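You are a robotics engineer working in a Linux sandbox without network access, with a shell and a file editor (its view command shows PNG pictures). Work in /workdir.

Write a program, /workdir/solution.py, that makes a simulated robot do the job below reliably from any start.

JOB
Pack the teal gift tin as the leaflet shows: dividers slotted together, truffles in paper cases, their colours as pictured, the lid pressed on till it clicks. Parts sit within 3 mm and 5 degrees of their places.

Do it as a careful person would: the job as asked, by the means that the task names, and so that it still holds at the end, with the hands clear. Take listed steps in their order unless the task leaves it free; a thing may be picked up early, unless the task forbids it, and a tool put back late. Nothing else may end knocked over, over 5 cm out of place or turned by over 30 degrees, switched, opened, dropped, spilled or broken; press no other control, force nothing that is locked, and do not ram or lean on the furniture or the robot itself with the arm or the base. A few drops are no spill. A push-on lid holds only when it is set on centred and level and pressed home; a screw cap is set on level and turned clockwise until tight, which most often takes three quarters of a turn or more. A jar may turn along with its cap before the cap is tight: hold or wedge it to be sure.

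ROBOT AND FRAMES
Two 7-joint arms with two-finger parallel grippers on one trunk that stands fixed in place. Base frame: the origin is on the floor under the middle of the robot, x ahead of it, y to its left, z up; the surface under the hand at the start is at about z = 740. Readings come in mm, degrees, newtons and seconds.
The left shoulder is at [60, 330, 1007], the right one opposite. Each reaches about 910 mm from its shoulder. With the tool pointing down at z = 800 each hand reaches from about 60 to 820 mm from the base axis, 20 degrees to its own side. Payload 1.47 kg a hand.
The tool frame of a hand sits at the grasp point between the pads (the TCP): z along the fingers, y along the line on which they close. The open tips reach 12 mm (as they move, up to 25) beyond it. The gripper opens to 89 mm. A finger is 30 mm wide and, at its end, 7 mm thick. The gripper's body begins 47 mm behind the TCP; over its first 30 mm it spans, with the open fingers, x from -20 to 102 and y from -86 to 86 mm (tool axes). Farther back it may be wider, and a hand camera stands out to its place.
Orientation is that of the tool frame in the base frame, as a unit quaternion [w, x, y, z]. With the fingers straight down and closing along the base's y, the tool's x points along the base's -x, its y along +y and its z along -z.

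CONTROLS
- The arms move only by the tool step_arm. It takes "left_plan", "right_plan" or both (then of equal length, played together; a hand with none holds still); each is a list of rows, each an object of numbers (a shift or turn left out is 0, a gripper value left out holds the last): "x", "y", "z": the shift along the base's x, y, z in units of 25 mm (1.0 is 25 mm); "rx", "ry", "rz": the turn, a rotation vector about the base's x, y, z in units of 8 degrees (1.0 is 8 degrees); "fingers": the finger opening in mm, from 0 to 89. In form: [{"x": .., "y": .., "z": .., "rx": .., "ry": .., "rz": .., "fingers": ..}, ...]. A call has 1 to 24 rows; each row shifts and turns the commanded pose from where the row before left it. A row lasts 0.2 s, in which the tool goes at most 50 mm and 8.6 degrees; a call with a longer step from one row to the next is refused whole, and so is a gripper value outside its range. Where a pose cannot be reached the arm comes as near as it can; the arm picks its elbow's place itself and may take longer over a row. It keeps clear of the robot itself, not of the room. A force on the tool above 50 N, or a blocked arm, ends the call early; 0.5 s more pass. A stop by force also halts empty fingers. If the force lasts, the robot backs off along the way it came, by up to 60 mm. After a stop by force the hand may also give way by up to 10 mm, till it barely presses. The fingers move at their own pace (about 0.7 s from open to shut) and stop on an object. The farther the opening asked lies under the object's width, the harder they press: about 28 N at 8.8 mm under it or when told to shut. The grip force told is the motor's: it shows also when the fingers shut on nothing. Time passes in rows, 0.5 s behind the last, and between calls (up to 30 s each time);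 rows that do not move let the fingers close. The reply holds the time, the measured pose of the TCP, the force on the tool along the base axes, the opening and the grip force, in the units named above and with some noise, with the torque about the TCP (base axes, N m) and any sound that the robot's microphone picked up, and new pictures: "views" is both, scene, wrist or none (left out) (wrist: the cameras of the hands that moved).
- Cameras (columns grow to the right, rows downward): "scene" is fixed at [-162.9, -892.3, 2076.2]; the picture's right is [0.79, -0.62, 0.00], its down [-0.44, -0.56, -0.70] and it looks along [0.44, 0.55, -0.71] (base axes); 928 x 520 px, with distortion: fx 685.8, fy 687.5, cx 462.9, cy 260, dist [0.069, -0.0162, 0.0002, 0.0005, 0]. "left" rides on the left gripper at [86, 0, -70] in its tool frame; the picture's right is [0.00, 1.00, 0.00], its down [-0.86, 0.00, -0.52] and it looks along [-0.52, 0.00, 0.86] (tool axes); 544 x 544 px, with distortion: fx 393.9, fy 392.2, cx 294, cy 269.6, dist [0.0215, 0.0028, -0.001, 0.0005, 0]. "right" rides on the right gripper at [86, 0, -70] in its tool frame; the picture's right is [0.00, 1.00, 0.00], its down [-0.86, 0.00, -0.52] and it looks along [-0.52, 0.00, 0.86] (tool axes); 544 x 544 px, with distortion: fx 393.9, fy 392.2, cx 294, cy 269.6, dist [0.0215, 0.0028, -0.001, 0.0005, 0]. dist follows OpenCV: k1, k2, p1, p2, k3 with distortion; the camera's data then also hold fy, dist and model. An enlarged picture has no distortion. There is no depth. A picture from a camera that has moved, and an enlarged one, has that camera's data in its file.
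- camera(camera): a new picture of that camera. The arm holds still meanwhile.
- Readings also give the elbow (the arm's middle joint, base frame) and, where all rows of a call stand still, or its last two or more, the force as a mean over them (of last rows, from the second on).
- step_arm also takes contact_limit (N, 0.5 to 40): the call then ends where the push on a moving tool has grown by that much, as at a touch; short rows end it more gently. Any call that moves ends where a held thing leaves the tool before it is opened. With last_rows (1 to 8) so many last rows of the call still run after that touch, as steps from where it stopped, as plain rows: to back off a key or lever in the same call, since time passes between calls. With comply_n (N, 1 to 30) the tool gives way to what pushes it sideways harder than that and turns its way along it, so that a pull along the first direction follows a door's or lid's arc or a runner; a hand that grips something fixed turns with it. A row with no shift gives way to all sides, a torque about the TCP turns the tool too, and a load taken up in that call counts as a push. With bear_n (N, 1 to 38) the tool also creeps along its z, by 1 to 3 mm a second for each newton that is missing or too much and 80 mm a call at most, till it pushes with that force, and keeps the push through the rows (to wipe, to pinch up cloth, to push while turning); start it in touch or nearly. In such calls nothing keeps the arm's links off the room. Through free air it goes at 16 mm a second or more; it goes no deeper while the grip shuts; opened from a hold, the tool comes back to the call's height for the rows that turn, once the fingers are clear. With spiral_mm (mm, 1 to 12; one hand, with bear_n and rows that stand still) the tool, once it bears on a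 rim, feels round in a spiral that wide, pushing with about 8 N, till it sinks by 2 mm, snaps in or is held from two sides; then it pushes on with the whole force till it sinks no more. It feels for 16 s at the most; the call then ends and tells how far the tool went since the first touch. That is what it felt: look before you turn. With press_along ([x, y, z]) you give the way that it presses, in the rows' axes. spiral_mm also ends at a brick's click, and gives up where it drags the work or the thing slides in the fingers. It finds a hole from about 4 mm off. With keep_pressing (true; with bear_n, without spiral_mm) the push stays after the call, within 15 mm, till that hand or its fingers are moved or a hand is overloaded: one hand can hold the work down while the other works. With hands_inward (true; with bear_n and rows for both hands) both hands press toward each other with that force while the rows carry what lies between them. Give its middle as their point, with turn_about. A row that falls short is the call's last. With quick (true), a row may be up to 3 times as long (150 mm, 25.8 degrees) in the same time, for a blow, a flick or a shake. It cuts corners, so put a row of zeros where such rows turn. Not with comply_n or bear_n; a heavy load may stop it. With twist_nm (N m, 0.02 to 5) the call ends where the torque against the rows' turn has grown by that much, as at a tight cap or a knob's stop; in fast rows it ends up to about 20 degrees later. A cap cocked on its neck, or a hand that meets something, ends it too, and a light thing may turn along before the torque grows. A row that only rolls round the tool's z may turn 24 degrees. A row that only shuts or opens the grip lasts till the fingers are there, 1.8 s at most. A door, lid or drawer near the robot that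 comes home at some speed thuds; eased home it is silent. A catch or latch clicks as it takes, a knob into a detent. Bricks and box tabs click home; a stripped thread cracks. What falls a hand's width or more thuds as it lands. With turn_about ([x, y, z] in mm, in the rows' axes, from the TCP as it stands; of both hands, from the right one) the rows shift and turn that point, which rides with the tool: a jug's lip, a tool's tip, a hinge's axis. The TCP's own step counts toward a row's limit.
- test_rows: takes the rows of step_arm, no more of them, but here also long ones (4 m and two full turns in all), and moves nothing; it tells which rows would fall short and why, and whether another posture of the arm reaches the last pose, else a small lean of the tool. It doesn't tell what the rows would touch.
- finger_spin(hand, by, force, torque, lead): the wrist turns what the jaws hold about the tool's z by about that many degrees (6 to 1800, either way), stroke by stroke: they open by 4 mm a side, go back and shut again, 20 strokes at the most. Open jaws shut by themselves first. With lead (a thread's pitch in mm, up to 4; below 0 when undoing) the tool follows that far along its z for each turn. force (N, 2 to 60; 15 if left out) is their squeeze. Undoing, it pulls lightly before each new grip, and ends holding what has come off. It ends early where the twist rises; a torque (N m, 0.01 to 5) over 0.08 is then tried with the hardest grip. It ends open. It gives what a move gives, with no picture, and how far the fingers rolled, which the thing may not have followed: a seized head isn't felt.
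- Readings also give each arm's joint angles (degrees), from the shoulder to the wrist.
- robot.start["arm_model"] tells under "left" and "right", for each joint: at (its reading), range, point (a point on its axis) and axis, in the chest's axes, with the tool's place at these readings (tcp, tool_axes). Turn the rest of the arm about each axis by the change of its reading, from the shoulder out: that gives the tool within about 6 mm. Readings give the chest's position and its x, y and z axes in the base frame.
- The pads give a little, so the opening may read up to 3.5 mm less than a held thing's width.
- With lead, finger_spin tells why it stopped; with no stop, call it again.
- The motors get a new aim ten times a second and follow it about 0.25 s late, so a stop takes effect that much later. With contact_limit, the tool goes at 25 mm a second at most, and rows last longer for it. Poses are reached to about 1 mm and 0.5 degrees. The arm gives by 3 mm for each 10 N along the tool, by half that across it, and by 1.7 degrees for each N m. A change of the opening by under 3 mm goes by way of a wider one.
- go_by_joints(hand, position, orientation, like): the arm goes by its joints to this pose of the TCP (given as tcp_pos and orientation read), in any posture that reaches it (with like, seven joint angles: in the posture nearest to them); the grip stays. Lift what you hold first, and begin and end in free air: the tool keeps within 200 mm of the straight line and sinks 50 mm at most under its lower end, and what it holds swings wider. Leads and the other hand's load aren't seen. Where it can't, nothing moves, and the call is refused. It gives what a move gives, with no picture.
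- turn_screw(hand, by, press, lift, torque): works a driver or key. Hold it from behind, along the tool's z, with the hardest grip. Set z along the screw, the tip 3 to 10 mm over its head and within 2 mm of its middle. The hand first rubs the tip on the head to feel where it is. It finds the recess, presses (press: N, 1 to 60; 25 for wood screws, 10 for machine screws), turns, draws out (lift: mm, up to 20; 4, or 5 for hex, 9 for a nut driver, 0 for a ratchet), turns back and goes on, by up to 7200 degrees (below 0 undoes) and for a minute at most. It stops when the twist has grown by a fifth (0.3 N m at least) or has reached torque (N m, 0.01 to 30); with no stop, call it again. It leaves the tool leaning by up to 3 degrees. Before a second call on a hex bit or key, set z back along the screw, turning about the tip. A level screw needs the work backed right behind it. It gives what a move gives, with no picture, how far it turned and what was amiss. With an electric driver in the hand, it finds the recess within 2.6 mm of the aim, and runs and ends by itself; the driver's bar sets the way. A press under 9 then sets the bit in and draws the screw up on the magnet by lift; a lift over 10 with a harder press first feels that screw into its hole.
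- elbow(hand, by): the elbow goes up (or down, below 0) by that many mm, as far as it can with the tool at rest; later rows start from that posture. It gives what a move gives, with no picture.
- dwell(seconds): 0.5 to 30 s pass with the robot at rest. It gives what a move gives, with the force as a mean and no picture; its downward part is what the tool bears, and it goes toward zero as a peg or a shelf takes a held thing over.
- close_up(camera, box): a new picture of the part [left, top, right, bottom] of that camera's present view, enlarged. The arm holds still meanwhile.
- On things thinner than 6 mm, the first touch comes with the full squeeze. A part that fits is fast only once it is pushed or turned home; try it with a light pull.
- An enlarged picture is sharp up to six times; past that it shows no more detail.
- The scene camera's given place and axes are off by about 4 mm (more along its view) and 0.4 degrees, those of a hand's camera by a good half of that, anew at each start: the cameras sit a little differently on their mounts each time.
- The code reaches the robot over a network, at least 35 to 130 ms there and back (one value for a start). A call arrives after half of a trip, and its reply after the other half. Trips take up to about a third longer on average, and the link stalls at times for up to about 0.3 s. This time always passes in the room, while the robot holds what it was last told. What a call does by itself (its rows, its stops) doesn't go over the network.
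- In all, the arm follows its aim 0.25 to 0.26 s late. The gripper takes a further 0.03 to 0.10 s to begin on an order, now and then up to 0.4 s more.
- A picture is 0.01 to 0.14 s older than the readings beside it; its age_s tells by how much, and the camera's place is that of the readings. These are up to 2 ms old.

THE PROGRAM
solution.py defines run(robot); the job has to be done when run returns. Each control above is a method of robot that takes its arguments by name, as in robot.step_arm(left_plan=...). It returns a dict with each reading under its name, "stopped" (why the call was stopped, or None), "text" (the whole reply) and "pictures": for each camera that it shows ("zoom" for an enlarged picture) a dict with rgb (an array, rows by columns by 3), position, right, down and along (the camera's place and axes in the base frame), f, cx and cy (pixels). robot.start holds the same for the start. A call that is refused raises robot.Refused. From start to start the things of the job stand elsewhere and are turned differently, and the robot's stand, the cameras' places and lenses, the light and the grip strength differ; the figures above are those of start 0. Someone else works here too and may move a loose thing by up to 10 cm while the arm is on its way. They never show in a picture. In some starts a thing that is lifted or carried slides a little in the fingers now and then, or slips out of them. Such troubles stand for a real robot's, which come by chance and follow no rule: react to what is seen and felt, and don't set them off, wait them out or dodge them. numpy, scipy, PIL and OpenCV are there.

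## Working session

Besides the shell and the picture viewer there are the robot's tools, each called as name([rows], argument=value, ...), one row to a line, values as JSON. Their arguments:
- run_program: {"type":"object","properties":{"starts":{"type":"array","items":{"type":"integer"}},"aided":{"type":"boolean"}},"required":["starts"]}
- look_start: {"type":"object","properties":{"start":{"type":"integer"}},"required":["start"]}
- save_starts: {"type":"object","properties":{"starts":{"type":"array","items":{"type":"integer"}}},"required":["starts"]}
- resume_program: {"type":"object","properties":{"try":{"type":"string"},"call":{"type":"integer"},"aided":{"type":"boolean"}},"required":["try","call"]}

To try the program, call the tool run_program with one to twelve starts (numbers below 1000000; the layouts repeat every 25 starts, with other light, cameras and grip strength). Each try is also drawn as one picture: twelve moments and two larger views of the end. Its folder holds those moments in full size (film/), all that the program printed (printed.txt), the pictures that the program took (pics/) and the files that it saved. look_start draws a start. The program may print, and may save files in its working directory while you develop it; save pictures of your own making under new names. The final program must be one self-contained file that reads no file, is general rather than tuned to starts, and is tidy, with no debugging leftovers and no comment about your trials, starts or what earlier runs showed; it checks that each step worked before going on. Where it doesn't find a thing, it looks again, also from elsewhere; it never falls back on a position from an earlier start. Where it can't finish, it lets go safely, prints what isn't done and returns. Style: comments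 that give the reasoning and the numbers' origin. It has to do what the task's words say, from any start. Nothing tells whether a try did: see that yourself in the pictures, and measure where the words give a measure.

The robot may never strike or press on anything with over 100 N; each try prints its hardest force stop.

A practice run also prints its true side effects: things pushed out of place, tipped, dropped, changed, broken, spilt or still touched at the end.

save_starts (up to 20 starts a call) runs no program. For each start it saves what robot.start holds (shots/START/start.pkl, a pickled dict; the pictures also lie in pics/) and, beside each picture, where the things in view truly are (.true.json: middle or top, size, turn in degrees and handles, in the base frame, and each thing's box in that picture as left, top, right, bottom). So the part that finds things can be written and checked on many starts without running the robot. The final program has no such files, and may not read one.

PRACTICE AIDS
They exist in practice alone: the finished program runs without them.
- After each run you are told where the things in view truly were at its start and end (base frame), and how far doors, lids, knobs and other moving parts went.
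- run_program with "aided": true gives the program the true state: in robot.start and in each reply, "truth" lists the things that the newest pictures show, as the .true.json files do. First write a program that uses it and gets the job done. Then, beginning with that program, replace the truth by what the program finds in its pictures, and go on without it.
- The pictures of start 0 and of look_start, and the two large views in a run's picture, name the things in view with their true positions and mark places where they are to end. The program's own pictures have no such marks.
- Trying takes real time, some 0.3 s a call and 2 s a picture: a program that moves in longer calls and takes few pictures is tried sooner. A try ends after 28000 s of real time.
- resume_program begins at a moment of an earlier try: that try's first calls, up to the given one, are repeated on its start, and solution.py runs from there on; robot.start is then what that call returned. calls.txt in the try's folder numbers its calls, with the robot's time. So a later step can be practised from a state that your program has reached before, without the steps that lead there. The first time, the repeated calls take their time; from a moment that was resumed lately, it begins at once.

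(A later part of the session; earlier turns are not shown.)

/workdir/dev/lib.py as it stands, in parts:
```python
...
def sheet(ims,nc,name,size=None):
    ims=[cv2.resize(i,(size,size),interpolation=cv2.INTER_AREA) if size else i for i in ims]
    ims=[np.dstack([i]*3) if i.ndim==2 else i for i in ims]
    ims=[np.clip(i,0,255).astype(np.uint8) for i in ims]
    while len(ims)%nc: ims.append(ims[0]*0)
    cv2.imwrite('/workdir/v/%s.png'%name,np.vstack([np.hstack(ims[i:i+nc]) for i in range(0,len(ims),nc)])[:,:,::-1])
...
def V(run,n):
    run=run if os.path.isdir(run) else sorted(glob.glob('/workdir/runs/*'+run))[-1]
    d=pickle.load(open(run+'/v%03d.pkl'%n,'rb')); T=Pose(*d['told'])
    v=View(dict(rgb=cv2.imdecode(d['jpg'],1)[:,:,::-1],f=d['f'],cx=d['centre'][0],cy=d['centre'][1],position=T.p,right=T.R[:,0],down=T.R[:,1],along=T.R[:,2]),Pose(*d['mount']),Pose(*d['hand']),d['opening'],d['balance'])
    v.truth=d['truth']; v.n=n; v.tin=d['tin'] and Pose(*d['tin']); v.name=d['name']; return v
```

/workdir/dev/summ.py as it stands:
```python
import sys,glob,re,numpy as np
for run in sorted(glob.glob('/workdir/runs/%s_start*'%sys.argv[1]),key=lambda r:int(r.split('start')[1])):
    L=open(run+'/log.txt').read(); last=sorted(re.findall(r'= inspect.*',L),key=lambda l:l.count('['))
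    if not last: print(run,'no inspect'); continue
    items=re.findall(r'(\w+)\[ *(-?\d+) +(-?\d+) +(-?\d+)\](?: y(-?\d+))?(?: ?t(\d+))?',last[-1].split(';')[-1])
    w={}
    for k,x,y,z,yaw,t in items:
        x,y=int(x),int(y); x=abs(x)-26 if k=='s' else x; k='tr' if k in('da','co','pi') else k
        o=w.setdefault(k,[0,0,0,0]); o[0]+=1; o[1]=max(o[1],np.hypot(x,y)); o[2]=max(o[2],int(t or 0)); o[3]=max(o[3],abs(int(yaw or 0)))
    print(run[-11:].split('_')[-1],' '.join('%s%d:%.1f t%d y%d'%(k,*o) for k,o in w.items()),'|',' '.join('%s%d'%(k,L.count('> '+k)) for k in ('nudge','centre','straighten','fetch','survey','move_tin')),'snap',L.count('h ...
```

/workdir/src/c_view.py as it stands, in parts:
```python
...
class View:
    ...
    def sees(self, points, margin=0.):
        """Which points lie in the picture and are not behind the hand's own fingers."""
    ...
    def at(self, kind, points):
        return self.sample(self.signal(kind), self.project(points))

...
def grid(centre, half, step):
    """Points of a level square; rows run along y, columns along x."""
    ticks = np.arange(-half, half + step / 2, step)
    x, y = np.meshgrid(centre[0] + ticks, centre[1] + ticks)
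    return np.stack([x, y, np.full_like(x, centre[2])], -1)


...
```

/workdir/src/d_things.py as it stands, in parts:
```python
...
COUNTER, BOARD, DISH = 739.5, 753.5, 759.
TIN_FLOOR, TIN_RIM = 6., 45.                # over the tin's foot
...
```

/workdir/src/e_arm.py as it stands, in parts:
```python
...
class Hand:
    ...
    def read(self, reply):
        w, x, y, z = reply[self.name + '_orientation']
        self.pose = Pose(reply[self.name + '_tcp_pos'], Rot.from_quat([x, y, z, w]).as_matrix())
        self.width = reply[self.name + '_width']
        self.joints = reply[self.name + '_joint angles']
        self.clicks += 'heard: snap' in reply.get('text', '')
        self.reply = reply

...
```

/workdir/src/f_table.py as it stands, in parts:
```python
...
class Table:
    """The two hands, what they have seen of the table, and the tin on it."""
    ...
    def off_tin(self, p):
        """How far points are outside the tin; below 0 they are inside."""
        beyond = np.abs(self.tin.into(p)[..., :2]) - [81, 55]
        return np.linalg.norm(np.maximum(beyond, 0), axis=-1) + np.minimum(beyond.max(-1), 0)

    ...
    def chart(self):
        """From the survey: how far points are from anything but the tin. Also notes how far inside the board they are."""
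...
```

```bash
cd /workdir && sed -n '150,400p' runs/038_start24/log.txt | cut -c1-260; python3 dev/summ.py 038
```

```text
 588.5 c336   = grip left 0 -> 0.00 22.8N
 588.5 c336  ! take Slip('it slipped out of the fingers')
 590.5 c338  = inspect  -> v060 TRUE tin [462.0, 35.0, 776.0] y63.0 (est-true [0.7 0.3]); l[ 0  0 19] y0 t0 s[-25  -1  19] y0 t1 s[26  0 20] y0 t0 pa[ 1  0 10] pa[ 1  0 10] pa[ 1  0 10]
 590.5 c338  = done paper case 4 v060 False None
 590.5 c338  > take paper case 4
 602.0 c346   = fit_case (v063) (<681.6,308.4,754.2 y-179.8 t45.4> 0.45) TRUE paper case [595.0, 331.0, 763.0] y-86.0 t0
 606.2 c348   = fit_case (v063 v064) (<668.5,302.6,755.2 y51.3 t61.5> 0.35) TRUE paper case [595.0, 331.0, 763.0] y-86.0 t0
 606.2 c348   > survey 
 628.8 c365   = survey -> None <462.7,35.3,753.2 y62.6 t0.1> v69
 632.1 c367   = fit_case (v070) (<524.3,279.1,753.5 y-0.0 t0.0> 0.97) TRUE paper case [524.0, 279.0, 763.0] y-73.0 t0
 646.0 c376   = approach left <524.3,279.1,793.3 y-27.4 t0.0> 6.50 -> -0.76 err [ 0.2 -0.5]
 647.3 c377   = grip left 14.00 -> 14.30 0.0N
 650.3 c379  = take -> left 
 650.3 c379  > put paper case 4 left
 652.9 c381   = follow_tin  left -> (True v071) <463.2,35.2,753.2 y62.5 t0.1> TRUE paper case [463.0, -24.0, 830.0] y-75.0 t0
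 664.6 c389   = approach left <462.4,-23.2,802.5 y-27.5 t0.0> 5 -> -0.12 err [-0.4 -0. ]
 666.0 c390   = grip left 0 -> 0.10 22.5N
 670.7 c394  = inspect  -> v072 TRUE tin [462.0, 35.0, 776.0] y63.0 (est-true [0.9 0.4]); l[ 0  0 19] y0 t0 s[-25  -1  19] y0 t1 s[26  0 20] y0 t0 pa[ 1  0 10] pa[ 1  0 10] pa[ 1 -1  9] pa[ 1  0 10]
 670.7 c394  = done paper case 4 v072 True [ 0.5 -0.3] t0
 670.7 c394  = done paper case 5 v072 False None
 670.7 c394  > take paper case 5
 674.6 c396   = fit_case (v073) (<501.6,174.1,753.5 y0.0 t0.0> 0.96) TRUE paper case [501.0, 174.0, 763.0] y-127.0 t0
 687.0 c404   = approach left <501.6,174.1,793.3 y-27.4 t0.0> 6.50 -> 0.34 err [ 0.5 -0.5]
 688.4 c405   = grip left 14.00 -> 14.30 0.1N
 693.7 c409   = grip left 0.00 -> 0.00 22.2N
 693.7 c409   DROP paper case 5 travel 2
 694.9 c410   = grip left 0 -> 0.00 22.6N
 694.9 c410  ! take Slip('it slipped out of the fingers')
 696.8 c412  = inspect  -> v074 TRUE tin [462.0, 35.0, 776.0] y63.0 (est-true [0.7 0.4]); l[ 0  0 19] y0 t0 s[-25  -1  19] y0 t1 s[26  0 20] y0 t0 pa[ 1  0 10] pa[ 1  0 10] pa[ 1 -1  9] pa[ 1  0 10]
 696.8 c412  = done paper case 5 v074 False None
 696.8 c412  > take paper case 5
 701.5 c414   = fit_case (v075) (<595.6,330.7,753.5 y-0.0 t0.0> 0.97) TRUE paper case [595.0, 331.0, 763.0] y-86.0 t0
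 711.0 c419   = approach left <595.6,330.7,793.3 y-27.4 t0.0> 6.50 -> 0.34 err [0.1 0.3]
 712.4 c420   = grip left 14.00 -> 14.50 0.0N
 715.4 c422  = take -> left 
 715.4 c422  > put paper case 5 left
 718.2 c424   = follow_tin  left -> (True v076) <462.9,35.5,753.2 y62.5 t0.1> TRUE paper case [485.0, 22.0, 829.0] y-85.0 t1
 722.9 c426   = approach left <486.1,23.4,802.5 y-27.5 t0.0> 5 -> -0.09 err [ 0.1 -0.3]
 724.2 c427   = grip left 0 -> 0.00 21.7N
 729.0 c431  = inspect  -> v077 TRUE tin [462.0, 35.0, 776.0] y63.0 (est-true [0.4 0.3]); l[ 0  0 19] y0 t0 s[-25  -1  19] y0 t1 s[26  0 20] y0 t0 pa[ 1  0 10] pa[ 1  0 10] pa[ 0 -1  9] pa[ 1 -1  9] pa[ 1  0 10]
 729.0 c431  = done paper case 5 v077 True [ 0.3 -0.7] t0
 729.0 c431  = done paper case 6 v077 False None
 729.0 c431  > take paper case 6
 733.9 c433   = fit_case (v078) (<679.3,305.7,753.6 y-134.3 t54.9> 0.41) TRUE paper case [500.0, 173.0, 763.0] y-133.0 t0
 738.1 c435   = fit_case (v078 v079) (<661.0,306.3,753.0 y-166.5 t87.0> 0.34) TRUE paper case [500.0, 173.0, 763.0] y-133.0 t0
 746.4 c440   = fit_case (v080) (<659.5,-135.9,758.5 y180.0 t0.0> 0.43) TRUE dark truffle [664.0, -125.0, 774.0] y160.0 t0
 748.8 c442   = fit_case (v080 v081) (<664.6,-128.5,757.8 y-0.8 t25.4> 0.31) TRUE dark truffle [664.0, -125.0, 774.0] y160.0 t0
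 777.7 c460   = fit_case (v084) (<729.0,305.9,751.8 y137.0 t43.8> 0.48) TRUE paper case [500.0, 173.0, 763.0] y-133.0 t0
 781.8 c462   = fit_case (v084 v085) (<715.8,302.1,762.7 y53.8 t78.6> 0.32) TRUE paper case [500.0, 173.0, 763.0] y-133.0 t0
 786.9 c465   > survey 
 811.9 c482   = survey -> None <462.4,35.3,753.2 y62.6 t0.1> v91
 817.0 c485   = fit_case (v092) (<500.9,172.6,753.5 y0.0 t0.0> 1.00) TRUE paper case [500.0, 173.0, 763.0] y-133.0 t0
 827.0 c491   = approach left <500.9,172.6,793.3 y-27.4 t0.0> 6.50 -> -0.16 err [ 0.7 -0. ]
 828.4 c492   = grip left 14.00 -> 13.50 0.0N
 833.7 c496   = grip left 0.00 -> 0.00 22.7N
 833.7 c496   DROP paper case 6 travel 2
 834.9 c497   = grip left 0 -> 0.00 23.5N
 834.9 c497  ! take Slip('it slipped out of the fingers')
 836.9 c499  = inspect  -> v093 TRUE tin [462.0, 35.0, 776.0] y63.0 (est-true [0.9 0.2]); l[ 0  0 19] y0 t0 s[-25  -1  19] y0 t1 s[26  0 20] y0 t0 pa[ 1  0 10] pa[ 1  0 10] pa[ 0 -1  9] pa[ 1 -1  9] pa[ 1  0 10]
 836.9 c499  = done paper case 6 v093 False None
 836.9 c499  > take paper case 6
 847.3 c504   = fit_case (v094) (<654.2,-70.6,754.4 y-0.2 t47.1> 0.50) TRUE dark truffle [664.0, -67.0, 774.0] y-90.0 t0
 850.2 c506   = fit_case (v094 v095) (<654.6,-72.3,756.3 y0.2 t43.7> 0.34) TRUE dark truffle [664.0, -67.0, 774.0] y-90.0 t0
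 859.0 c512   = fit_case (v096) (<668.7,302.6,753.5 y-3.4 t52.1> 0.36) TRUE paper case [498.0, 160.0, 763.0] y-138.0 t0
 863.2 c514   = fit_case (v096 v097) (<668.2,302.2,752.3 y47.9 t55.9> 0.31) TRUE paper case [498.0, 160.0, 763.0] y-138.0 t0
 868.3 c517   > survey 
 890.9 c534   = survey -> None <462.9,35.2,753.2 y62.6 t0.1> v103
 895.6 c537   = fit_case (v104) (<498.5,160.1,753.5 y0.0 t0.0> 0.99) TRUE paper case [498.0, 160.0, 763.0] y-138.0 t0
 909.1 c546   = approach left <498.5,160.1,793.3 y-27.4 t0.0> 6.50 -> -0.26 err [-0.2  0.4]
 910.5 c547   = grip left 14.00 -> 13.40 0.1N
 914.2 c549  = take -> left 
 914.2 c549  > put paper case 6 left
 915.7 c551   = follow_tin  left -> (True v105) <462.6,35.9,753.2 y62.4 t0.1> TRUE paper case [510.0, 68.0, 830.0] y-137.0 t0
 925.1 c557   = approach left <510.0,70.0,802.5 y-27.6 t0.0> 5 -> -0.66 err [-0.4 -0.3]
 926.5 c558   = grip left 0 -> 0.30 22.4N
 931.4 c562  = inspect  -> v106 TRUE tin [462.0, 35.0, 776.0] y63.0 (est-true [0.6 0.4]); l[ 0  0 19] y0 t0 s[-25  -1  19] y0 t1 s[26  0 20] y0 t0 pa[ 1  0 10] pa[ 1  0 10] pa[ 0 -1  9] pa[ 1 -1  9] pa[ 1  0 10] pa[1 0 9]
 931.4 c562  = done paper case 6 v106 True [ 0.5 -0.1] t0
 931.4 c562  = done truffle 1 (pistachio) v106 False None
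 945.9 c569  = examine truffle 1 (pistachio) [ 665.  -183.9  774.3] -> (right [ 665.2 -183.   774.3] arr) TRUE pistachio truffle [664.0, -183.0, 774.0] y10.0 t0
 945.9 c569  > take truffle 1 (pistachio) right [ 665.2 -183.   774.3] arr
 951.1 c571   = approach right <665.2,-183.0,798.2 y-1.4 t0.0> 18 -> 0.49 err [0.4 0. ]
 955.1 c574   = grip right 28.50 -> 31.60 10.7N
 956.5 c575   = grip right 35.60 -> 35.60 0.1N
 957.8 c576   = grip right 30.80 -> 31.50 2.4N
 960.8 c578  = take -> (right [-0.4  0.  23.9]) 
 960.8 c578  > put truffle 1 (pistachio) right [-0.4  0.  23.9]
 966.6 c582   = follow_tin  right -> (True v109) <463.9,34.8,753.2 y62.1 t0.1> TRUE pistachio truffle [415.0, 0.0, 835.0] y-16.0 t1
 978.0 c590   = approach right <416.7,0.8,816.1 y-27.9 t0.0> 6 -> -0.51 err [ 0.3 -0.7]
 981.6 c593   = grip right 35.00 -> 35.20 0.0N
 988.0 c597  = inspect  -> v110 TRUE tin [461.0, 35.0, 777.0] y63.0 (est-true [0.5 0.9]); l[ 0  0 18] y0 t5 s[-26   0  17] y0 t4 s[26  0 20] y0 t4 pa[1 0 8]t4 pa[ 1  0 10]t4 pa[ 0  0 11]t4 pi[ 3  2 14]t4 pa[1 0 9]t4 pa[3 1 6]t4 pa[ 0  0 12]t4
 988.0 c597  = done paper case 3 v110 False [2.1 0.5] t0
 988.0 c597  > centre paper case 3 right
 994.4 c601   = follow_tin  right -> (True v111) <460.0,34.5,753.5 y61.5 t0.0> TRUE paper case [462.0, 94.0, 770.0] y-107.0 t4
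1008.2 c610   = approach right <464.0,93.3,799.3 y62.9 t0.0> 6.50 -> -0.36 err [-0.4 -0.3]
1009.6 c611   = grip right 14.00 -> 14.10 0.1N
1013.1 c614   = approach right <461.9,92.9,802.8 y62.9 t0.0> 0 -> -0.16 err [ 0.1 -0.4]
1014.5 c615   = grip right 0 -> 0.00 22.8N
1019.7 c619  = inspect  -> v113 TRUE tin [461.0, 35.0, 777.0] y63.0 (est-true [0.3 1.1]); l[ 0  0 18] y0 t5 s[-26   0  18] y0 t4 s[26  0 19] y0 t4 pa[1 0 8]t4 pa[-1  1  9]t4 pa[ 0  0 11]t4 pi[ 2  2 14]t4 pa[ 1 -1 10]t4 pa[3 1 6]t4 pa[ 1  1 12]t4
1019.7 c619  = done paper case 3 v113 True [ 0.7 -1.4] t0
1019.7 c619  = done paper case 4 v113 False [ 2.2 -0.9] t0
1019.7 c619  > centre paper case 4 right
1025.1 c621   = follow_tin  right -> (True v114) <462.0,35.6,753.5 y61.9 t0.0> TRUE paper case [461.0, -23.0, 770.0] y-73.0 t4
1033.9 c626   = approach right <462.7,-23.7,799.3 y62.0 t0.0> 6.50 -> 0.04 err [ 0.3 -0.1]
1035.3 c627   = grip right 14.00 -> 13.90 0.0N
1040.0 c631   = approach right <460.5,-22.8,802.8 y62.0 t0.0> 0 -> -0.06 err [-0.2 -0.3]
1041.4 c632   = grip right 0 -> 0.20 22.9N
1046.5 c636  = inspect  -> v115 TRUE tin [461.0, 35.0, 777.0] y63.0 (est-true [-0.1  1.3]); l[ 0  0 18] y1 t6 s[-26   0  18] y0 t4 s[26  0 19] y1 t4 pa[1 0 8]t4 pa[-1  1  9]t4 pa[ 0  0 10]t4 pi[ 2  1 14]t4 pa[ 1  0 10]t4 pa[3 1 6]t4 pa[ 1  1 12]t4
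1046.5 c636  = done paper case 4 v115 True [ 1.7 -0.3] t0
1046.5 c636  = done paper case 5 v115 False [ 1.8 -1.2] t0
1046.5 c636  > centre paper case 5 right
1051.5 c638   = follow_tin  right -> (True v116) <462.9,35.3,753.5 y63.9 t0.0> TRUE paper case [484.0, 23.0, 771.0] y-86.0 t4
1064.7 c647   = approach right <488.2,22.5,799.3 y61.8 t0.0> 6.50 -> -0.46 err [-0.2 -0.2]
1066.0 c648   = grip right 14.00 -> 13.40 0.0N
1076.6 c657   = approach right <486.4,23.7,802.8 y61.8 t0.0> 0 -> 0.34 err [-0.5 -0.2]
1078.0 c658   = grip right 0 -> 0.00 22.9N
1083.2 c662  = inspect  -> v117 TRUE tin [461.0, 35.0, 777.0] y63.0 (est-true [0.3 0.7]); l[ 0  1 19] y0 t5 s[-26   0  18] y0 t4 s[26  0 19] y0 t4 pa[1 0 8]t4 pa[-1  0  9]t4 pa[ 0 -7 18]t77 pi[ 2  3 14]t4 pa[ 0  1 10]t4 pa[3 2 6]t4 pa[ 0  0 12]t4
1083.2 c662  = done paper case 5 v117 False [-1.4  3.7] t34
1088.6 c664  = inspect  -> v118 TRUE tin [461.0, 35.0, 777.0] y63.0 (est-true [0.2 0.9]); l[ 0  1 19] y0 t5 s[-26   0  18] y0 t4 s[26  0 19] y0 t4 pa[1 0 8]t4 pa[-1  0  9]t4 pa[ 0 -7 18]t77 pi[ 2  3 14]t4 pa[ 0  1 10]t4 pa[3 2 6]t4 pa[ 0  0 12]t4
1088.6 c664  = done paper case 5 v118 False [-1.6  1.2] t41
1093.5 c666  = inspect  -> v119 TRUE tin [461.0, 35.0, 777.0] y63.0 (est-true [0.2 1. ]); l[ 0  1 19] y0 t5 s[-26   0  18] y0 t4 s[26  0 19] y0 t4 pa[1 0 8]t4 pa[-1  0 10]t4 pa[ 0 -7 18]t77 pi[ 2  3 14]t4 pa[0 1 9]t4 pa[3 2 6]t4 pa[ 0  0 12]t4
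1093.5 c666  = done paper case 5 v119 False [-1.6  1.3] t41
1097.4 c668  = inspect  -> v120 TRUE tin [461.0, 35.0, 777.0] y63.0 (est-true [0.2 1. ]); l[ 0  1 19] y0 t5 s[-26   0  18] y0 t4 s[26  0 19] y0 t4 pa[1 0 8]t4 pa[-1  0 10]t4 pa[ 0 -7 18]t77 pi[ 2  3 14]t4 pa[0 1 9]t4 pa[3 2 6]t4 pa[ 0  0 12]t4
1097.4 c668  = done paper case 5 v120 False [0.9 7.4] t69
1102.9 c670  = inspect  -> v121 TRUE tin [461.0, 35.0, 777.0] y63.0 (est-true [0.2 0.9]); l[ 0  1 19] y0 t5 s[-26   0  18] y0 t4 s[26  0 19] y0 t4 pa[1 0 8]t4 pa[-1  0 10]t4 pa[ 0 -7 18]t77 pi[ 2  3 14]t4 pa[0 1 9]t4 pa[3 2 6]t4 pa[ 0  0 12]t4
1102.9 c670  = done paper case 5 v121 False [-1.7  1.4] t40
1107.6 c672  = inspect  -> v122 TRUE tin [461.0, 35.0, 777.0] y63.0 (est-true [0.2 1. ]); l[ 0  1 19] y0 t5 s[-26   0  18] y0 t4 s[26  0 19] y0 t4 pa[1 0 8]t4 pa[-1  0 10]t4 pa[ 0 -7 18]t77 pi[ 2  3 14]t4 pa[0 1 9]t4 pa[3 2 6]t4 pa[ 0  0 12]t4
1107.6 c672  = done paper case 5 v122 False [-1.2  3.6] t34
1111.5 c674  = inspect  -> v123 TRUE tin [461.0, 35.0, 777.0] y63.0 (est-true [0.2 1. ]); l[ 0  1 19] y0 t5 s[-26   0  18] y0 t4 s[26  0 19] y0 t4 pa[1 0 8]t4 pa[-1  0 10]t4 pa[ 0 -7 18]t77 pi[ 2  3 14]t4 pa[0 1 9]t4 pa[3 2 6]t4 pa[ 0  0 12]t4
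1111.5 c674  = done paper case 5 v123 False [-3.2  7.4] t87
start1 l1:0.0 t0 y0 s2:0.0 t0 y0 pa6:1.0 t0 y0 tr6:1.4 t93 y0 | nudge2 centre2 straighten0 fetch0 survey9 move_tin1 snap 1 slip 2 elbow 0 ! 9
start3 l1:1.0 t0 y0 s2:1.0 t0 y0 pa6:1.4 t0 y0 tr6:1.4 t68 y0 | nudge2 centre2 straighten0 fetch1 survey10 move_tin1 snap 1 slip 5 elbow 0 ! 10
start10 l1:0.0 t0 y0 s2:1.0 t1 y0 pa6:1.0 t0 y0 tr6:1.4 t0 y0 | nudge0 centre1 straighten0 fetch0 survey6 move_tin1 snap 1 slip 0 elbow 0 ! 8
start20 l1:0.0 t0 y0 s2:0.0 t2 y0 pa6:1.4 t0 y0 tr6:2.2 t119 y0 | nudge4 centre0 straighten0 fetch0 survey6 move_tin0 snap 1 slip 1 elbow 0 ! 8
start23 l1:0.0 t0 y0 s2:0.0 t0 y0 pa6:1.4 t0 y0 tr6:1.4 t119 y0 | nudge3 centre0 straighten0 fetch0 survey6 move_tin0 snap 1 slip 2 elbow 0 ! 8
start24 l1:1.0 t5 y0 s2:0.0 t4 y0 pa6:7.0 t77 y0 tr1:3.6 t4 y0 | nudge0 centre3 straighten0 fetch0 survey5 move_tin1 snap 0 slip 0 elbow 0 ! 5
```

```bash
cd /workdir && cat src/h_cases.py src/i_truffles.py src/j_lid.py src/k_run.py
```

```text
def upright_tool(hand, table, p, pitch=0.):
    """Tool axes in line with the tin, so that the fingers clear a cell's sides, most outward first."""
    return [tool(yaw, pitch) for yaw in hand.outward(p, table.tin.yaw + np.arange(0, 360, 90))]


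class Case:
    """A step: a paper case goes into a cell. There is no room round it, so the fingers spread inside it."""

    DEPTH = 15.5                            # fingertips over its foot; at 13 mm even shut fingers may wedge in the cone
    SPREAD = 14.                            # they meet the wall at an opening of about 8 mm, and then flex
    DROP = 3.5                              # let go on the floor, a case is dragged along by one finger in its pleats

    def __init__(self, table, name, cell):
        self.table, self.name, self.cell = table, name, cell
        self.case, self.limit, self.filling = None, 1.4, None

    @property
    def seat(self):
        return self.table.tin.out(self.cell)

    def done(self, view):
        seat, self.case = self.seat, None
        self.filling = spot_filling(view, seat) if self.table.truffles_begun else None
        if self.filling:
            return True
        if view.at(brown, seat + circle(17, 12)[:, :3]).mean() > 0.3:
            self.case, _ = fit_case([view], seat + CASE_HEIGHT / 2 * UP, seat[2:])
        if self.case is not None and self.case.tilt < 1 and np.linalg.norm((self.case.p - seat)[:2]) < self.limit:
            self.limit = max(self.limit, 2.1)
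            return True
        return False

    def work(self):
        if self.case is None:
            self.put(self.take())
        elif self.case.tilt < 1:
            self.centre(self.table.station(self.table.busy))
        else:
            raise Trouble('a case lies tipped in its cell')

    def examine(self, p):
        """One picture settles an upright case; for a tipped one a second is taken from the side."""
        table = self.table
        hand = table.station(table.left if table.left.distance(p) < table.left.span else table.nearest(p)[0])
        hover = raised(at_tips(p, upright_tool(hand, table, p)[0]))
        if hand.reaches(hover):
            hand.travel(hover, fingers=0)
            views = [hand.look(p, 55)]
        else:
            views = [hand.look_down(p, 230, 55)]
        for _, middle in spot_cases(views[0], p, 20)[:1]:
            case, share = fit_case(views, middle)
            if case.tilt > 1 or share < 0.7:
                views.append(hand.look_down(middle, 230, 45, aside=50))
                case, share = fit_case(views, middle)
            if share > 0.5:
                return hand, case

    def take(self):
        for _ in range(4):
            hand, case = self.table.find('paper case', spot_cases, self.examine)
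            grasp = at_tips(case.p + self.DEPTH * UP, upright_tool(hand, self.table, case.p)[0])
            if case.tilt < 1 and hand.reaches(grasp, raised(grasp)):
                self.spread(hand, grasp)
                hand.lift(0)
                return hand
            self.fetch(hand, case)
        raise Trouble('the case will not stand up')

    def spread(self, hand, grasp):
        hand.travel(raised(grasp), fingers=0)
        if hand.approach(grasp, CASE_HEIGHT - self.DEPTH + 3, touch=2) > 2.5:
            raise Trouble('the fingers met the rim')
        hand.grip(self.SPREAD)

    def fetch(self, hand, case):
        """Take a far or tipped case by its rim from outside and stand it on the board.

        The hand pitches about the line between the pads: from 55 degrees with the camera on top to -15, where
        the camera nears the table. A case left within 45 degrees of upright falls on its foot.
        """
        axis, rim = case.R[:, 2], case.out([0, 0, CASE_HEIGHT - 1])
        lying = 25 < case.tilt < 155
        floor = self.table.ground(rim)
        options = []
        for yaw in (heading(-axis), heading(axis)) if lying else (hand.chain.azimuth(rim),):
            lean = np.degrees(np.arctan2(axis @ yawed(yaw)[:, 0], axis[2])) if case.tilt < 155 else -180
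            for pitch in range(0, 56, 5):
                R, after = tool(yaw, pitch), np.clip(pitch + lean, -15, 55)
                tips = rim + 7 * R[:, 2]
                tips[2] = max(tips[2], floor + 2 + 16 * np.sin(np.radians(pitch)))
                grasp = at_tips(tips, R, 40)
                if hand.reaches(grasp, raised(grasp), grasp.shifted(25 * UP)):
                    options.append((abs(lean - after + pitch) + 0.6 * pitch, grasp, yaw, after))
        if not options:
            raise Trouble('a case is out of reach')
        _, grasp, yaw, after = min(options, key=lambda option: option[0])
        spot = self.table.free_spot(hand, rim)
        hand.travel(raised(grasp), fingers=56)
        if hand.approach(grasp, 22, touch=2) > 6:
            raise Trouble('the fingers did not get round the case')
        next((opening for opening in (38, 35, 32, 29) if hand.grip(opening) > opening + 0.8), None)
        held = hand.pose.inverse() @ case
        hand.lift(54)
        down = Pose([0, 0, 0], tool(hand.chain.azimuth(spot), after))
        outline = (down @ held).out(np.vstack([circle(CASE_FOOT), circle(CASE_RIM, CASE_HEIGHT)])[:, :3])
        down = down.shifted(spot - np.r_[outline.mean(0)[:2], outline[:, 2].min() - 1])
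        hand.travel(raised(down))
        hand.approach(down, touch=1.5)
        hand.release()
        self.table.leads.setdefault('paper case', []).insert(0, (1., spot + 10 * UP))

    def put(self, hand):
        for _ in range(4):
            R = upright_tool(hand, self.table, self.seat)[0]
            hand.travel(raised(at_tips(self.seat, R)))
            if self.table.follow_tin(hand)[0]:
                R = upright_tool(hand, self.table, self.seat)[0]
                if hand.approach(at_tips(self.seat + (self.DEPTH + self.DROP) * UP, R), 5, touch=2) < 4:
                    hand.release()
                    return
        raise Trouble('the case will not go in')

    def centre(self, hand):
        self.limit += 0.3
        off = self.case.p - self.seat
        R = upright_tool(hand, self.table, self.seat)[0]
        hand.travel(raised(at_tips(self.seat + off, R)), fingers=0)
        if self.table.follow_tin(hand)[0]:
            self.spread(hand, at_tips(self.seat + off + self.DEPTH * UP, R))
            hand.shift(self.DROP * UP)
            hand.approach(at_tips(self.seat + (self.DEPTH + self.DROP) * UP, R), 0, touch=2)
            hand.release(0)
class Truffle:
    """A step: a truffle goes into a case. The fingers don't fit into the case, so it is let go just over it.

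    The pads flick a truffle as they spring back, and it rolls; least so from the lightest grip on its very middle.
    """

    WIDTH, SQUEEZE = 31., 0.8               # the opening on a truffle, and how much less is asked: some 1.5 N
    PAST_MIDDLE = 0.7                       # so far the fingertips reach round it
    LET_GO = 35.                            # from 36 mm the fingers would push the cell's sides
    CAP = 14.                               # the opening that rests on its top and leaves the fingers room to move

    def __init__(self, table, name, case, kind):
        self.table, self.name, self.case, self.kind = table, name, case, kind
        self.limit, self.misses = 1.75, 0

    @property
    def seat(self):
        return self.case.seat + TRUFFLE_SEAT * UP

    @property
    def offsets(self):
        """How far the truffle and its case are off the middle of the cell."""
        return (np.array(self.case.filling[1:]) - self.seat) * [1, 1, 0]

    def done(self, view):
        if self.case.filling and self.case.filling[0] == self.kind and np.linalg.norm(self.offsets, axis=1).max() < self.limit:
            self.limit = 2.7
            return True
        return False

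    def work(self):
        self.table.truffles_begun = True
        if not self.case.filling:
            self.put(*self.take(*self.table.find(self.kind + ' truffle', self.leads, self.examine)))
        elif self.case.filling[0] == self.kind:
            self.nudge(self.table.station(self.table.busy))
        else:
            raise Trouble('a truffle of another colour has fallen into its case')

    def leads(self, view, near, half):
        """The leaflet behind the board shows truffles too."""
        return [(score, p) for score, p, kind in spot_truffles(view, np.r_[near[:2], DISH + TRUFFLE_STANDS], half)
                if kind == self.kind and not self.table.on_leaflet(p)]

    def locate(self, views, p, half):
        """With two pictures the height is found as well, for a truffle that has rolled off the dish."""
        finds = [find for find in spot_truffles(views[-1], p, half) if find[2] == self.kind]
        if finds:
            middle = min(finds, key=lambda find: np.linalg.norm(find[1] - p))[1]
            truffle, share = fit(views, truffle_outline, Pose(middle, np.eye(3)), [5, 5, 8 * len(views[1:]), 0, 0, 0], [7, 4, 3, 3])
            return truffle.p if share > 0.4 else None

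    def examine(self, p):
        table = self.table
        hand = table.station(table.right if table.right.distance(p) < 780 else table.left)
        views = [hand.look_down(p, 210, 60)]
        p = self.locate(views, p, 35)
        if p is None:
            return None
        p = views[0].on_level(views[0].project(p), table.ground(p) + TRUFFLE_STANDS)[0]
        grasp = self.grasp(hand, p, [other for _, other, _ in spot_truffles(views[0], p, 60) if np.linalg.norm(other - p) > 20])
        hand.travel(raised(grasp), fingers=46)
        views.append(hand.look(p, 55))
        p = self.locate(views, p, 12)
        if p is not None:
            ground = min((COUNTER, BOARD, DISH, BOARD + LID_TOP), key=lambda z: abs(z + TRUFFLE_STANDS - p[2]))
            if abs(ground + TRUFFLE_STANDS - p[2]) < 2.5:
                p[2] = ground + TRUFFLE_STANDS
            return hand, p, grasp.R

    def grasp(self, hand, p, others):
        """The way round in which the open fingers have room beside the tin and the other truffles."""
        fingers = np.array([[x, y, 0] for x in (-16, 0, 16) for y in (-30, -23, 23, 30)])
        options = []
        for aside in range(-90, 90, 15):
            yaw = hand.chain.azimuth(p) + aside
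            points = p + fingers @ yawed(yaw).T
            room = min([self.table.off_tin(points).min(), 4] + [np.linalg.norm(points - other, axis=1).min() - TRUFFLE for other in others])
            options.append((room - abs(wrap(aside - 60 * self.misses, 180)) / 45, yaw))
        return pitched(hand, p, self.WIDTH, [yaw for _, yaw in sorted(options, reverse=True)])

    def take(self, hand, p, R):
        """A first pinch tells the truffle's width between these facets, so that the second can be light."""
        grasp = at_tips(p + self.PAST_MIDDLE * R[:, 2], R, self.WIDTH)
        if hand.approach(grasp, 18) < 2.5:
            hand.settle(grasp.p)
            hand.grip(self.WIDTH - 2.5)
        width = hand.width
        if not -1.7 < width - self.WIDTH < 2.5:
            self.misses += 1
            hand.release(46)
            raise Trouble('the fingers missed the truffle')
        hand.grip(width + 4)
        hand.grip(width - self.SQUEEZE)
        held = hand.pose.into(p) * [1, 0, 1]
        hand.lift(self.LET_GO)
        return hand, held

    def goal(self, hand, held, lean):
        """The fingers close along the tin. They go down to the case's rim in a middle cell, but at an end wall they
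        thicken 8 mm from their tips, and stay that much under the tin's rim."""
        yaws = hand.outward(self.seat, self.table.tin.yaw + np.array([90, -90]))
        R = turn(lean) @ tool(yaws[0])
        tips = TIN_RIM - 7 if abs(self.case.cell[0]) > 1 else TIN_FLOOR + CASE_HEIGHT + 1.8
        tips += BOARD + 16 * np.sin(np.radians(np.linalg.norm(lean)))
        pose = Pose(self.seat - R @ held, R)
        return pose.shifted((tips - pose.out([0, 0, tip_length(self.WIDTH)])[2]) * UP)

    def put(self, hand, held):
        lean = turn_of(swing_between(-UP, hand.aim.R[:, 2]))
        for point in self.table.way_round(hand.tips, self.case.cell):
            pose = raised(Pose(point, self.goal(hand, held, lean).R))
            if hand.reaches(pose):
                hand.travel(pose)
        for _ in range(4):
            hand.travel(raised(self.goal(hand, held, lean)))
            steady, _ = self.table.follow_tin(hand)
            goal = self.goal(hand, held, lean)
            if steady and hand.approach(goal, 3 + max(BOARD + TIN_RIM - 7 - goal.out([0, 0, 25])[2], 3), touch=2) < 3:
                hand.settle(goal.p)
                hand.release()
                return
        raise Trouble('the truffle will not go in')

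    def nudge(self, hand):
        """Rest both fingertips on the truffle's top, so that it can't roll, and draw it along with its case."""
        self.limit = min(self.limit + 0.2, 2.4)
        start, way = self.offsets[0], -self.offsets.mean(0)
        R = tool(hand.outward(self.seat, heading(way) + np.array([90, -90]))[0])
        hand.travel(raised(at_tips(self.seat + start, R)), fingers=self.CAP)
        if self.table.follow_tin(hand)[0]:
            hand.approach(at_tips(self.seat + start + 14.3 * UP, R, self.CAP), 5, touch=1.5, beyond=2)
            hand.move(hand.aim, bear=2.5)
            hand.shift(way + 0.5 * unit(way), step=1, bear=2.5)
            hand.shift(15 * UP, step=5)
class Lid:
    """The last step: the lid is taken by its knob, set on level and pressed till it clicks."""

    name = 'the lid'
    PRESS = 28.                             # N; it clicks at about 18

    def __init__(self, table):
        self.table, self.lid, self.clicks, self.presses = table, None, None, 0

    @property
    def seat(self):
        return self.table.tin @ Pose(LID_SEAT * UP, np.eye(3))

    def heard(self):
        return sum(hand.clicks for hand in self.table.hands)

    def covers(self, view):
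        """Whether the lid is on the tin; it is not looked for there before it has been taken up."""
        self.lid = None
        if self.clicks is not None:
            lid, share = spot_lid(view, self.seat.p, self.seat.p[2], 20)
            self.lid = lid if share > 0.5 else None
        return self.lid is not None

    def centred(self):
        return np.linalg.norm(self.lid.p - self.seat.p) < 2.5 and abs(wrap(self.lid.yaw - self.seat.yaw, 180)) < 2

    def done(self, view):
        return self.covers(view) and self.centred() and self.heard() > self.clicks

    def work(self):
        if self.lid is not None and self.centred() and self.presses < 2:
            self.press(self.table.station(self.table.busy))
        elif self.lid is not None:
            self.put(*self.take(self.table.station(self.table.busy), self.lid))
        else:
            self.put(*self.take(*self.table.find('lid', lids, self.examine, keep=True)))

    def examine(self, p):
        hand = self.table.station(self.table.nearest(p)[0])
        lid, share = spot_lid(hand.look_down(p, 250, 135), p, BOARD, 30)
        if share > 0.5:
            return hand, lid

    def take(self, hand, lid):
        grasp = pitched(hand, lid.out([0, 0, KNOB_TOP - 11]), 22, [hand.chain.azimuth(lid.p)])
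        hand.travel(raised(grasp), fingers=40)
        if hand.approach(grasp, 16) < 3:
            hand.grip(0)
        if not 18 < hand.width < 25:
            hand.release(40)
            raise Trouble('the fingers missed the knob')
        held = hand.pose.inverse() @ lid
        self.clicks, self.presses = self.heard(), 0
        hand.lift(36)
        return hand, held

    def put(self, hand, held):
        for _ in range(5):
            def goal():
                return max((way @ held.inverse() for way in both_ways(self.seat)),
                           key=lambda pose: hand.chain.ease(pose.p, pose.R))
            hand.travel(goal().shifted(30 * UP))
            hand.check(hand.width > 18)
            steady, view = self.table.follow_tin(hand)
            lid, share = fit([view], lid_outline, hand.pose @ held, [3, 3, 3, 3, 3, 3], [5, 3, 1.5, 1.2])
            if share > 0.5:
                held = hand.pose.inverse() @ lid
            if steady:
                hand.move(goal().shifted(20 * UP))
                missing = hand.approach(goal(), 14, touch=3)
                if missing < 4:
                    hand.shift(-14 * UP, step=2, touch=self.PRESS)
                    hand.release()
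                    return
                hand.shift(15 * UP)
        raise Trouble('the lid will not go on')

    def press(self, hand):
        self.presses += 1
        knob = at_tips(self.seat.out([0, 0, KNOB_TOP]), tool(hand.chain.azimuth(self.seat.p)))
        hand.travel(raised(knob), fingers=0)
        if self.table.follow_tin(hand)[0]:
            hand.move(knob.shifted(-14 * UP), step=2, touch=self.PRESS + 4 * self.presses)
            hand.shift(15 * UP)
def plan(table):
    """The leaflet's steps, in its order."""
    dividers = [Divider(table, 'the long divider', LONG, 0, 0), Divider(table, 'the first short divider', SHORT, 26, 90),
                Divider(table, 'the second short divider', SHORT, -26, 90)]
    cases = [Case(table, f'paper case {n}', cell) for n, (cell, _) in enumerate(CELLS, 1)]
    truffles = [Truffle(table, f'truffle {n} ({kind})', case, kind)
                for n, (case, (_, kind)) in enumerate(zip(cases, CELLS), 1)]
    return dividers + cases + truffles + [Lid(table)]


def pack(table, steps, left):
    """Look into the tin, work on the first step that isn't done, and look again. `left` keeps what remains to do."""
    lid, tries = steps[-1], dict.fromkeys(steps, 0)
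    while tries[left[0]] < 10:
        try:
            table.busy.put_back()
            view = table.inspect()
            due = next((step for step in ([lid] if lid.covers(view) else steps) if not step.done(view)), None)
            if due is None:
                return
            left[:] = steps[steps.index(due):]
            due.work()
        except Trouble as trouble:
            tries[left[0]] += 4 * isinstance(trouble, Lost)     # the table has been searched twice over by then
            print(f'{left[0].name}: {trouble}')
        tries[left[0]] += 1
    raise Trouble(f'{left[0].name} did not work out')


def run(robot):
    table = Table(robot)
    steps = plan(table)
    left = steps[:]
    try:
        table.find_tin()
        table.chart()
        table.station(table.left)
        for hand in table.hands[::-1]:
            table.calibrate(hand)
        pack(table, steps, left)
        print('The tin is packed.')
    except Trouble as trouble:
        print(f'Stopped: {trouble}. Not done:', ', '.join(step.name for step in left))
    for hand in (table.busy, table.other(table.busy)):
        for act in (hand.put_back, hand.park):
            try:
                act()
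            except Trouble as trouble:
                print(f'Clearing the {hand.name} hand: {trouble}')
```

```bash
cd /workdir && cat dev/show.py dev/lib.py; rm -f v/a.png; python3 dev/show.py 4 400 038_start24:1,2,3,4,5,6,7,8,9,10,11,12
```

```text
exec(open('/workdir/dev/lib.py').read())
# show.py ncols size run:n,n,n ...
ims=[]
for a in sys.argv[3:]:
    run,ns=a.split(':')
    for n in ns.split(','):
        im=cv2.resize(np.clip(255*(V(run,int(n)).rgb/255)**.8,0,255).astype(np.uint8),(int(sys.argv[2]),)*2,interpolation=cv2.INTER_AREA); cv2.putText(im,run+':'+n,(4,14),0,.45,(255,255,0),1); ims.append(im)
sheet(ims,int(sys.argv[1]),'a')
import glob,pickle,sys,time,os
for f in sorted(glob.glob('/workdir/src/*.py')): exec(compile(open(f).read(),f,'exec'))
np.set_printoptions(suppress=True,precision=2,linewidth=170)
TOLD=Pose([85.6,0,-69.6],np.array([[0,1,0],unit([-0.855,0,-0.518]),unit([-0.518,0,0.855])]).T)
def load(path,mount=LEVEL,balance=1.,opening=89):
    p,r=pickle.load(open(path if path.endswith('.pkl') else path+'.pkl','rb'))
    v=View(p,mount,LEVEL,opening,balance); v.hand=v.told@TOLD.inverse(); v.reply=r; v.name=path
    return v
def true(run,name):
    return [t for k,t in pickle.load(open(run+'/things.pkl','rb')).items() if name in k[0]]
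def draw(view,pose,outline,im=None,col=(255,0,255)):
    im=np.clip(view.rgb,0,255).astype(np.uint8).copy() if im is None else im
    for s,_,_ in outline(pose.into(view.camera.p)):
        for u in view.project(pose.out(s[:,:3])): cv2.circle(im,(int(round(u[0])),int(round(u[1]))),0,col,-1)
    return im
def sheet(ims,nc,name,size=None):
    ims=[cv2.resize(i,(size,size),interpolation=cv2.INTER_AREA) if size else i for i in ims]
    ims=[np.dstack([i]*3) if i.ndim==2 else i for i in ims]
    ims=[np.clip(i,0,255).astype(np.uint8) for i in ims]
    while len(ims)%nc: ims.append(ims[0]*0)
    cv2.imwrite('/workdir/v/%s.png'%name,np.vstack([np.hstack(ims[i:i+nc]) for i in range(0,len(ims),nc)])[:,:,::-1])
def dataset(run):
    """balance and mount per hand"""
    f=run+'/cal.pkl'
    if os.path.exists(f): return {h:(Pose(*m),b) for h,(m,b) in pickle.load(open(f,'rb')).items()}
    out={}
    for h,names in (('left',['s0','s1']),('right',['s2'])):
        B=white_balance([pickle.load(open(run+'/%s.pkl'%n,'rb'))[0] for n in names])
        if h=='left': p0,_=spot_tin(load(run+'/s1',balance=B),[580,80],200)
        vs=[load(g,balance=B) for g in sorted(glob.glob(run+'/tin_%s?.pkl'%h))]
        t=bool(true(run,'gift')[0]['tilt'])
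        p,sh=fit(vs,lambda e:tin_outline(e,True),p0,[9,9,2 if t else .2,3*t,3*t,5],[7,4,2,1.2,1.2],[3,3,3,.4,.4,.4])
        out[h]=(vs[0].told.inverse()@vs[0].camera,B)
    pickle.dump({h:((m.p,m.R),b) for h,(m,b) in out.items()},open(f,'wb')); return out
def near_true(run,name,p):
    return min(true(run,name),key=lambda t:np.linalg.norm(np.array(t['centre'])-p))
def V(run,n):
    run=run if os.path.isdir(run) else sorted(glob.glob('/workdir/runs/*'+run))[-1]
    d=pickle.load(open(run+'/v%03d.pkl'%n,'rb')); T=Pose(*d['told'])
    v=View(dict(rgb=cv2.imdecode(d['jpg'],1)[:,:,::-1],f=d['f'],cx=d['centre'][0],cy=d['centre'][1],position=T.p,right=T.R[:,0],down=T.R[:,1],along=T.R[:,2]),Pose(*d['mount']),Pose(*d['hand']),d['opening'],d['balance'])
    v.truth=d['truth']; v.n=n; v.tin=d['tin'] and Pose(*d['tin']); v.name=d['name']; return v
```

View /workdir/v/a.png

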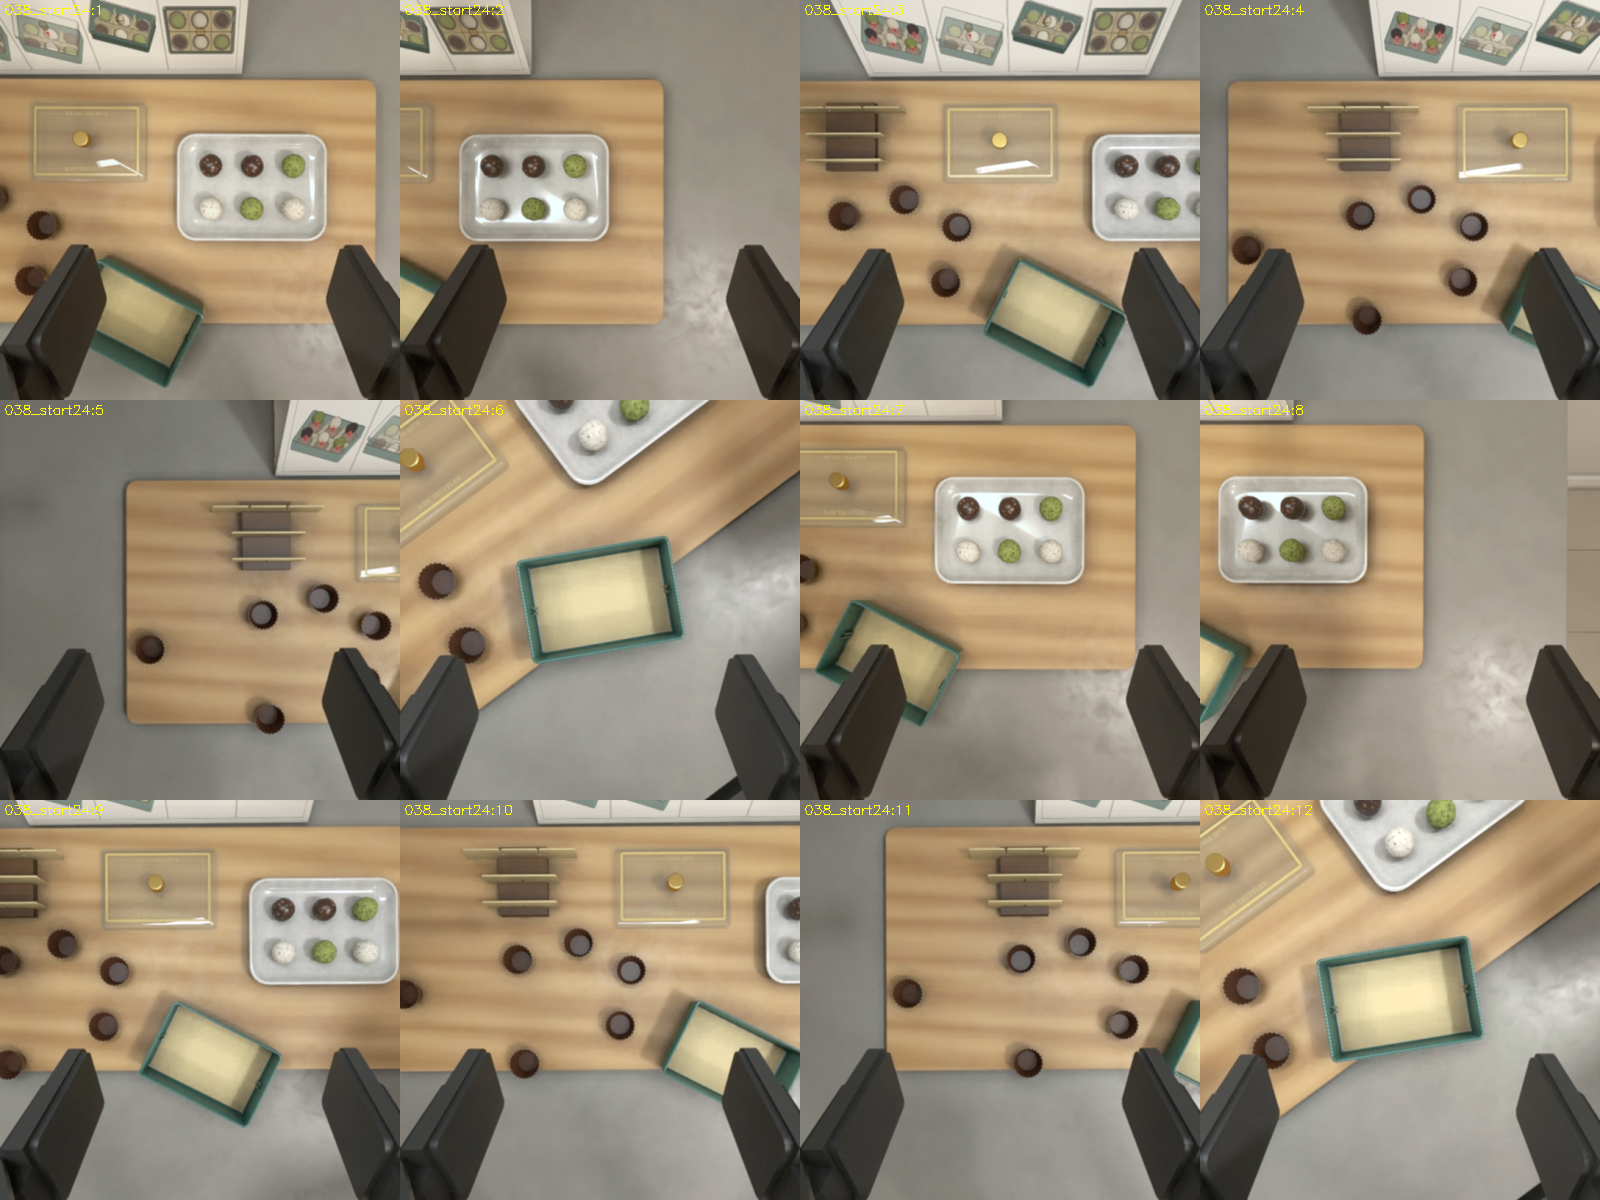

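```bash
cd /workdir && grep -n "def wood" -A8 src/d_things.py; cat > dev/t_x.py <<'EOF'
exec(open('/workdir/dev/lib.py').read())
def chart_dbg(views,tin):
    t=Table.__new__(Table); t.views=views; t.tin=tin
    step, points = 4., grid([620, 80, BOARD], 600, 4.)
    seen, bare = np.zeros((2,) + points.shape[:2], bool)
    rgb=np.zeros(points.shape)
    for view in t.views:
        visible = view.sees(points)
        for height in (0, TIN_RIM / 2, TIN_RIM):
            visible &= t.off_tin(points + (view.camera.p - points) * height / (view.camera.p[2] - BOARD)) > 8
        seen |= visible
        bare |= visible & (view.at(wood, points) > 0.5)
    t.chart()
    ins=t.inside(points.reshape(-1,3)).reshape(seen.shape)
    im=np.dstack([bare*255,seen*100,(ins>0)*200])
    return cv2.resize(im.astype(np.uint8),(600,600),interpolation=0)
ims=[]
for a in (1,7):
    vs=[V('038_start24',n) for n in range(a,a+5)]
    ims.append(chart_dbg(vs,V('038_start24',7).tin))
sheet(ims,2,'a')
EOF
rm -f v/a.png; python3 dev/t_x.py
```

```text
68:def wood(r, g, b):
69-    return ramp(np.log(r / g), 0.05, 0.09) * ramp(np.log(r / b), 0.12, 0.2) * ramp(g, 60, 80) * (1 - brown(r, g, b))
70-
71-
72-def ground(r, g, b):
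73-    """The board or the grey counter; the dish and the leaflet's paper are brighter."""
74-    return np.maximum(wood(r, g, b), ramp(np.abs(np.log(r / b)) + np.abs(np.log(r / g)), 0.25, 0.15) * ramp(g, 175, 150))
75-
76-
```

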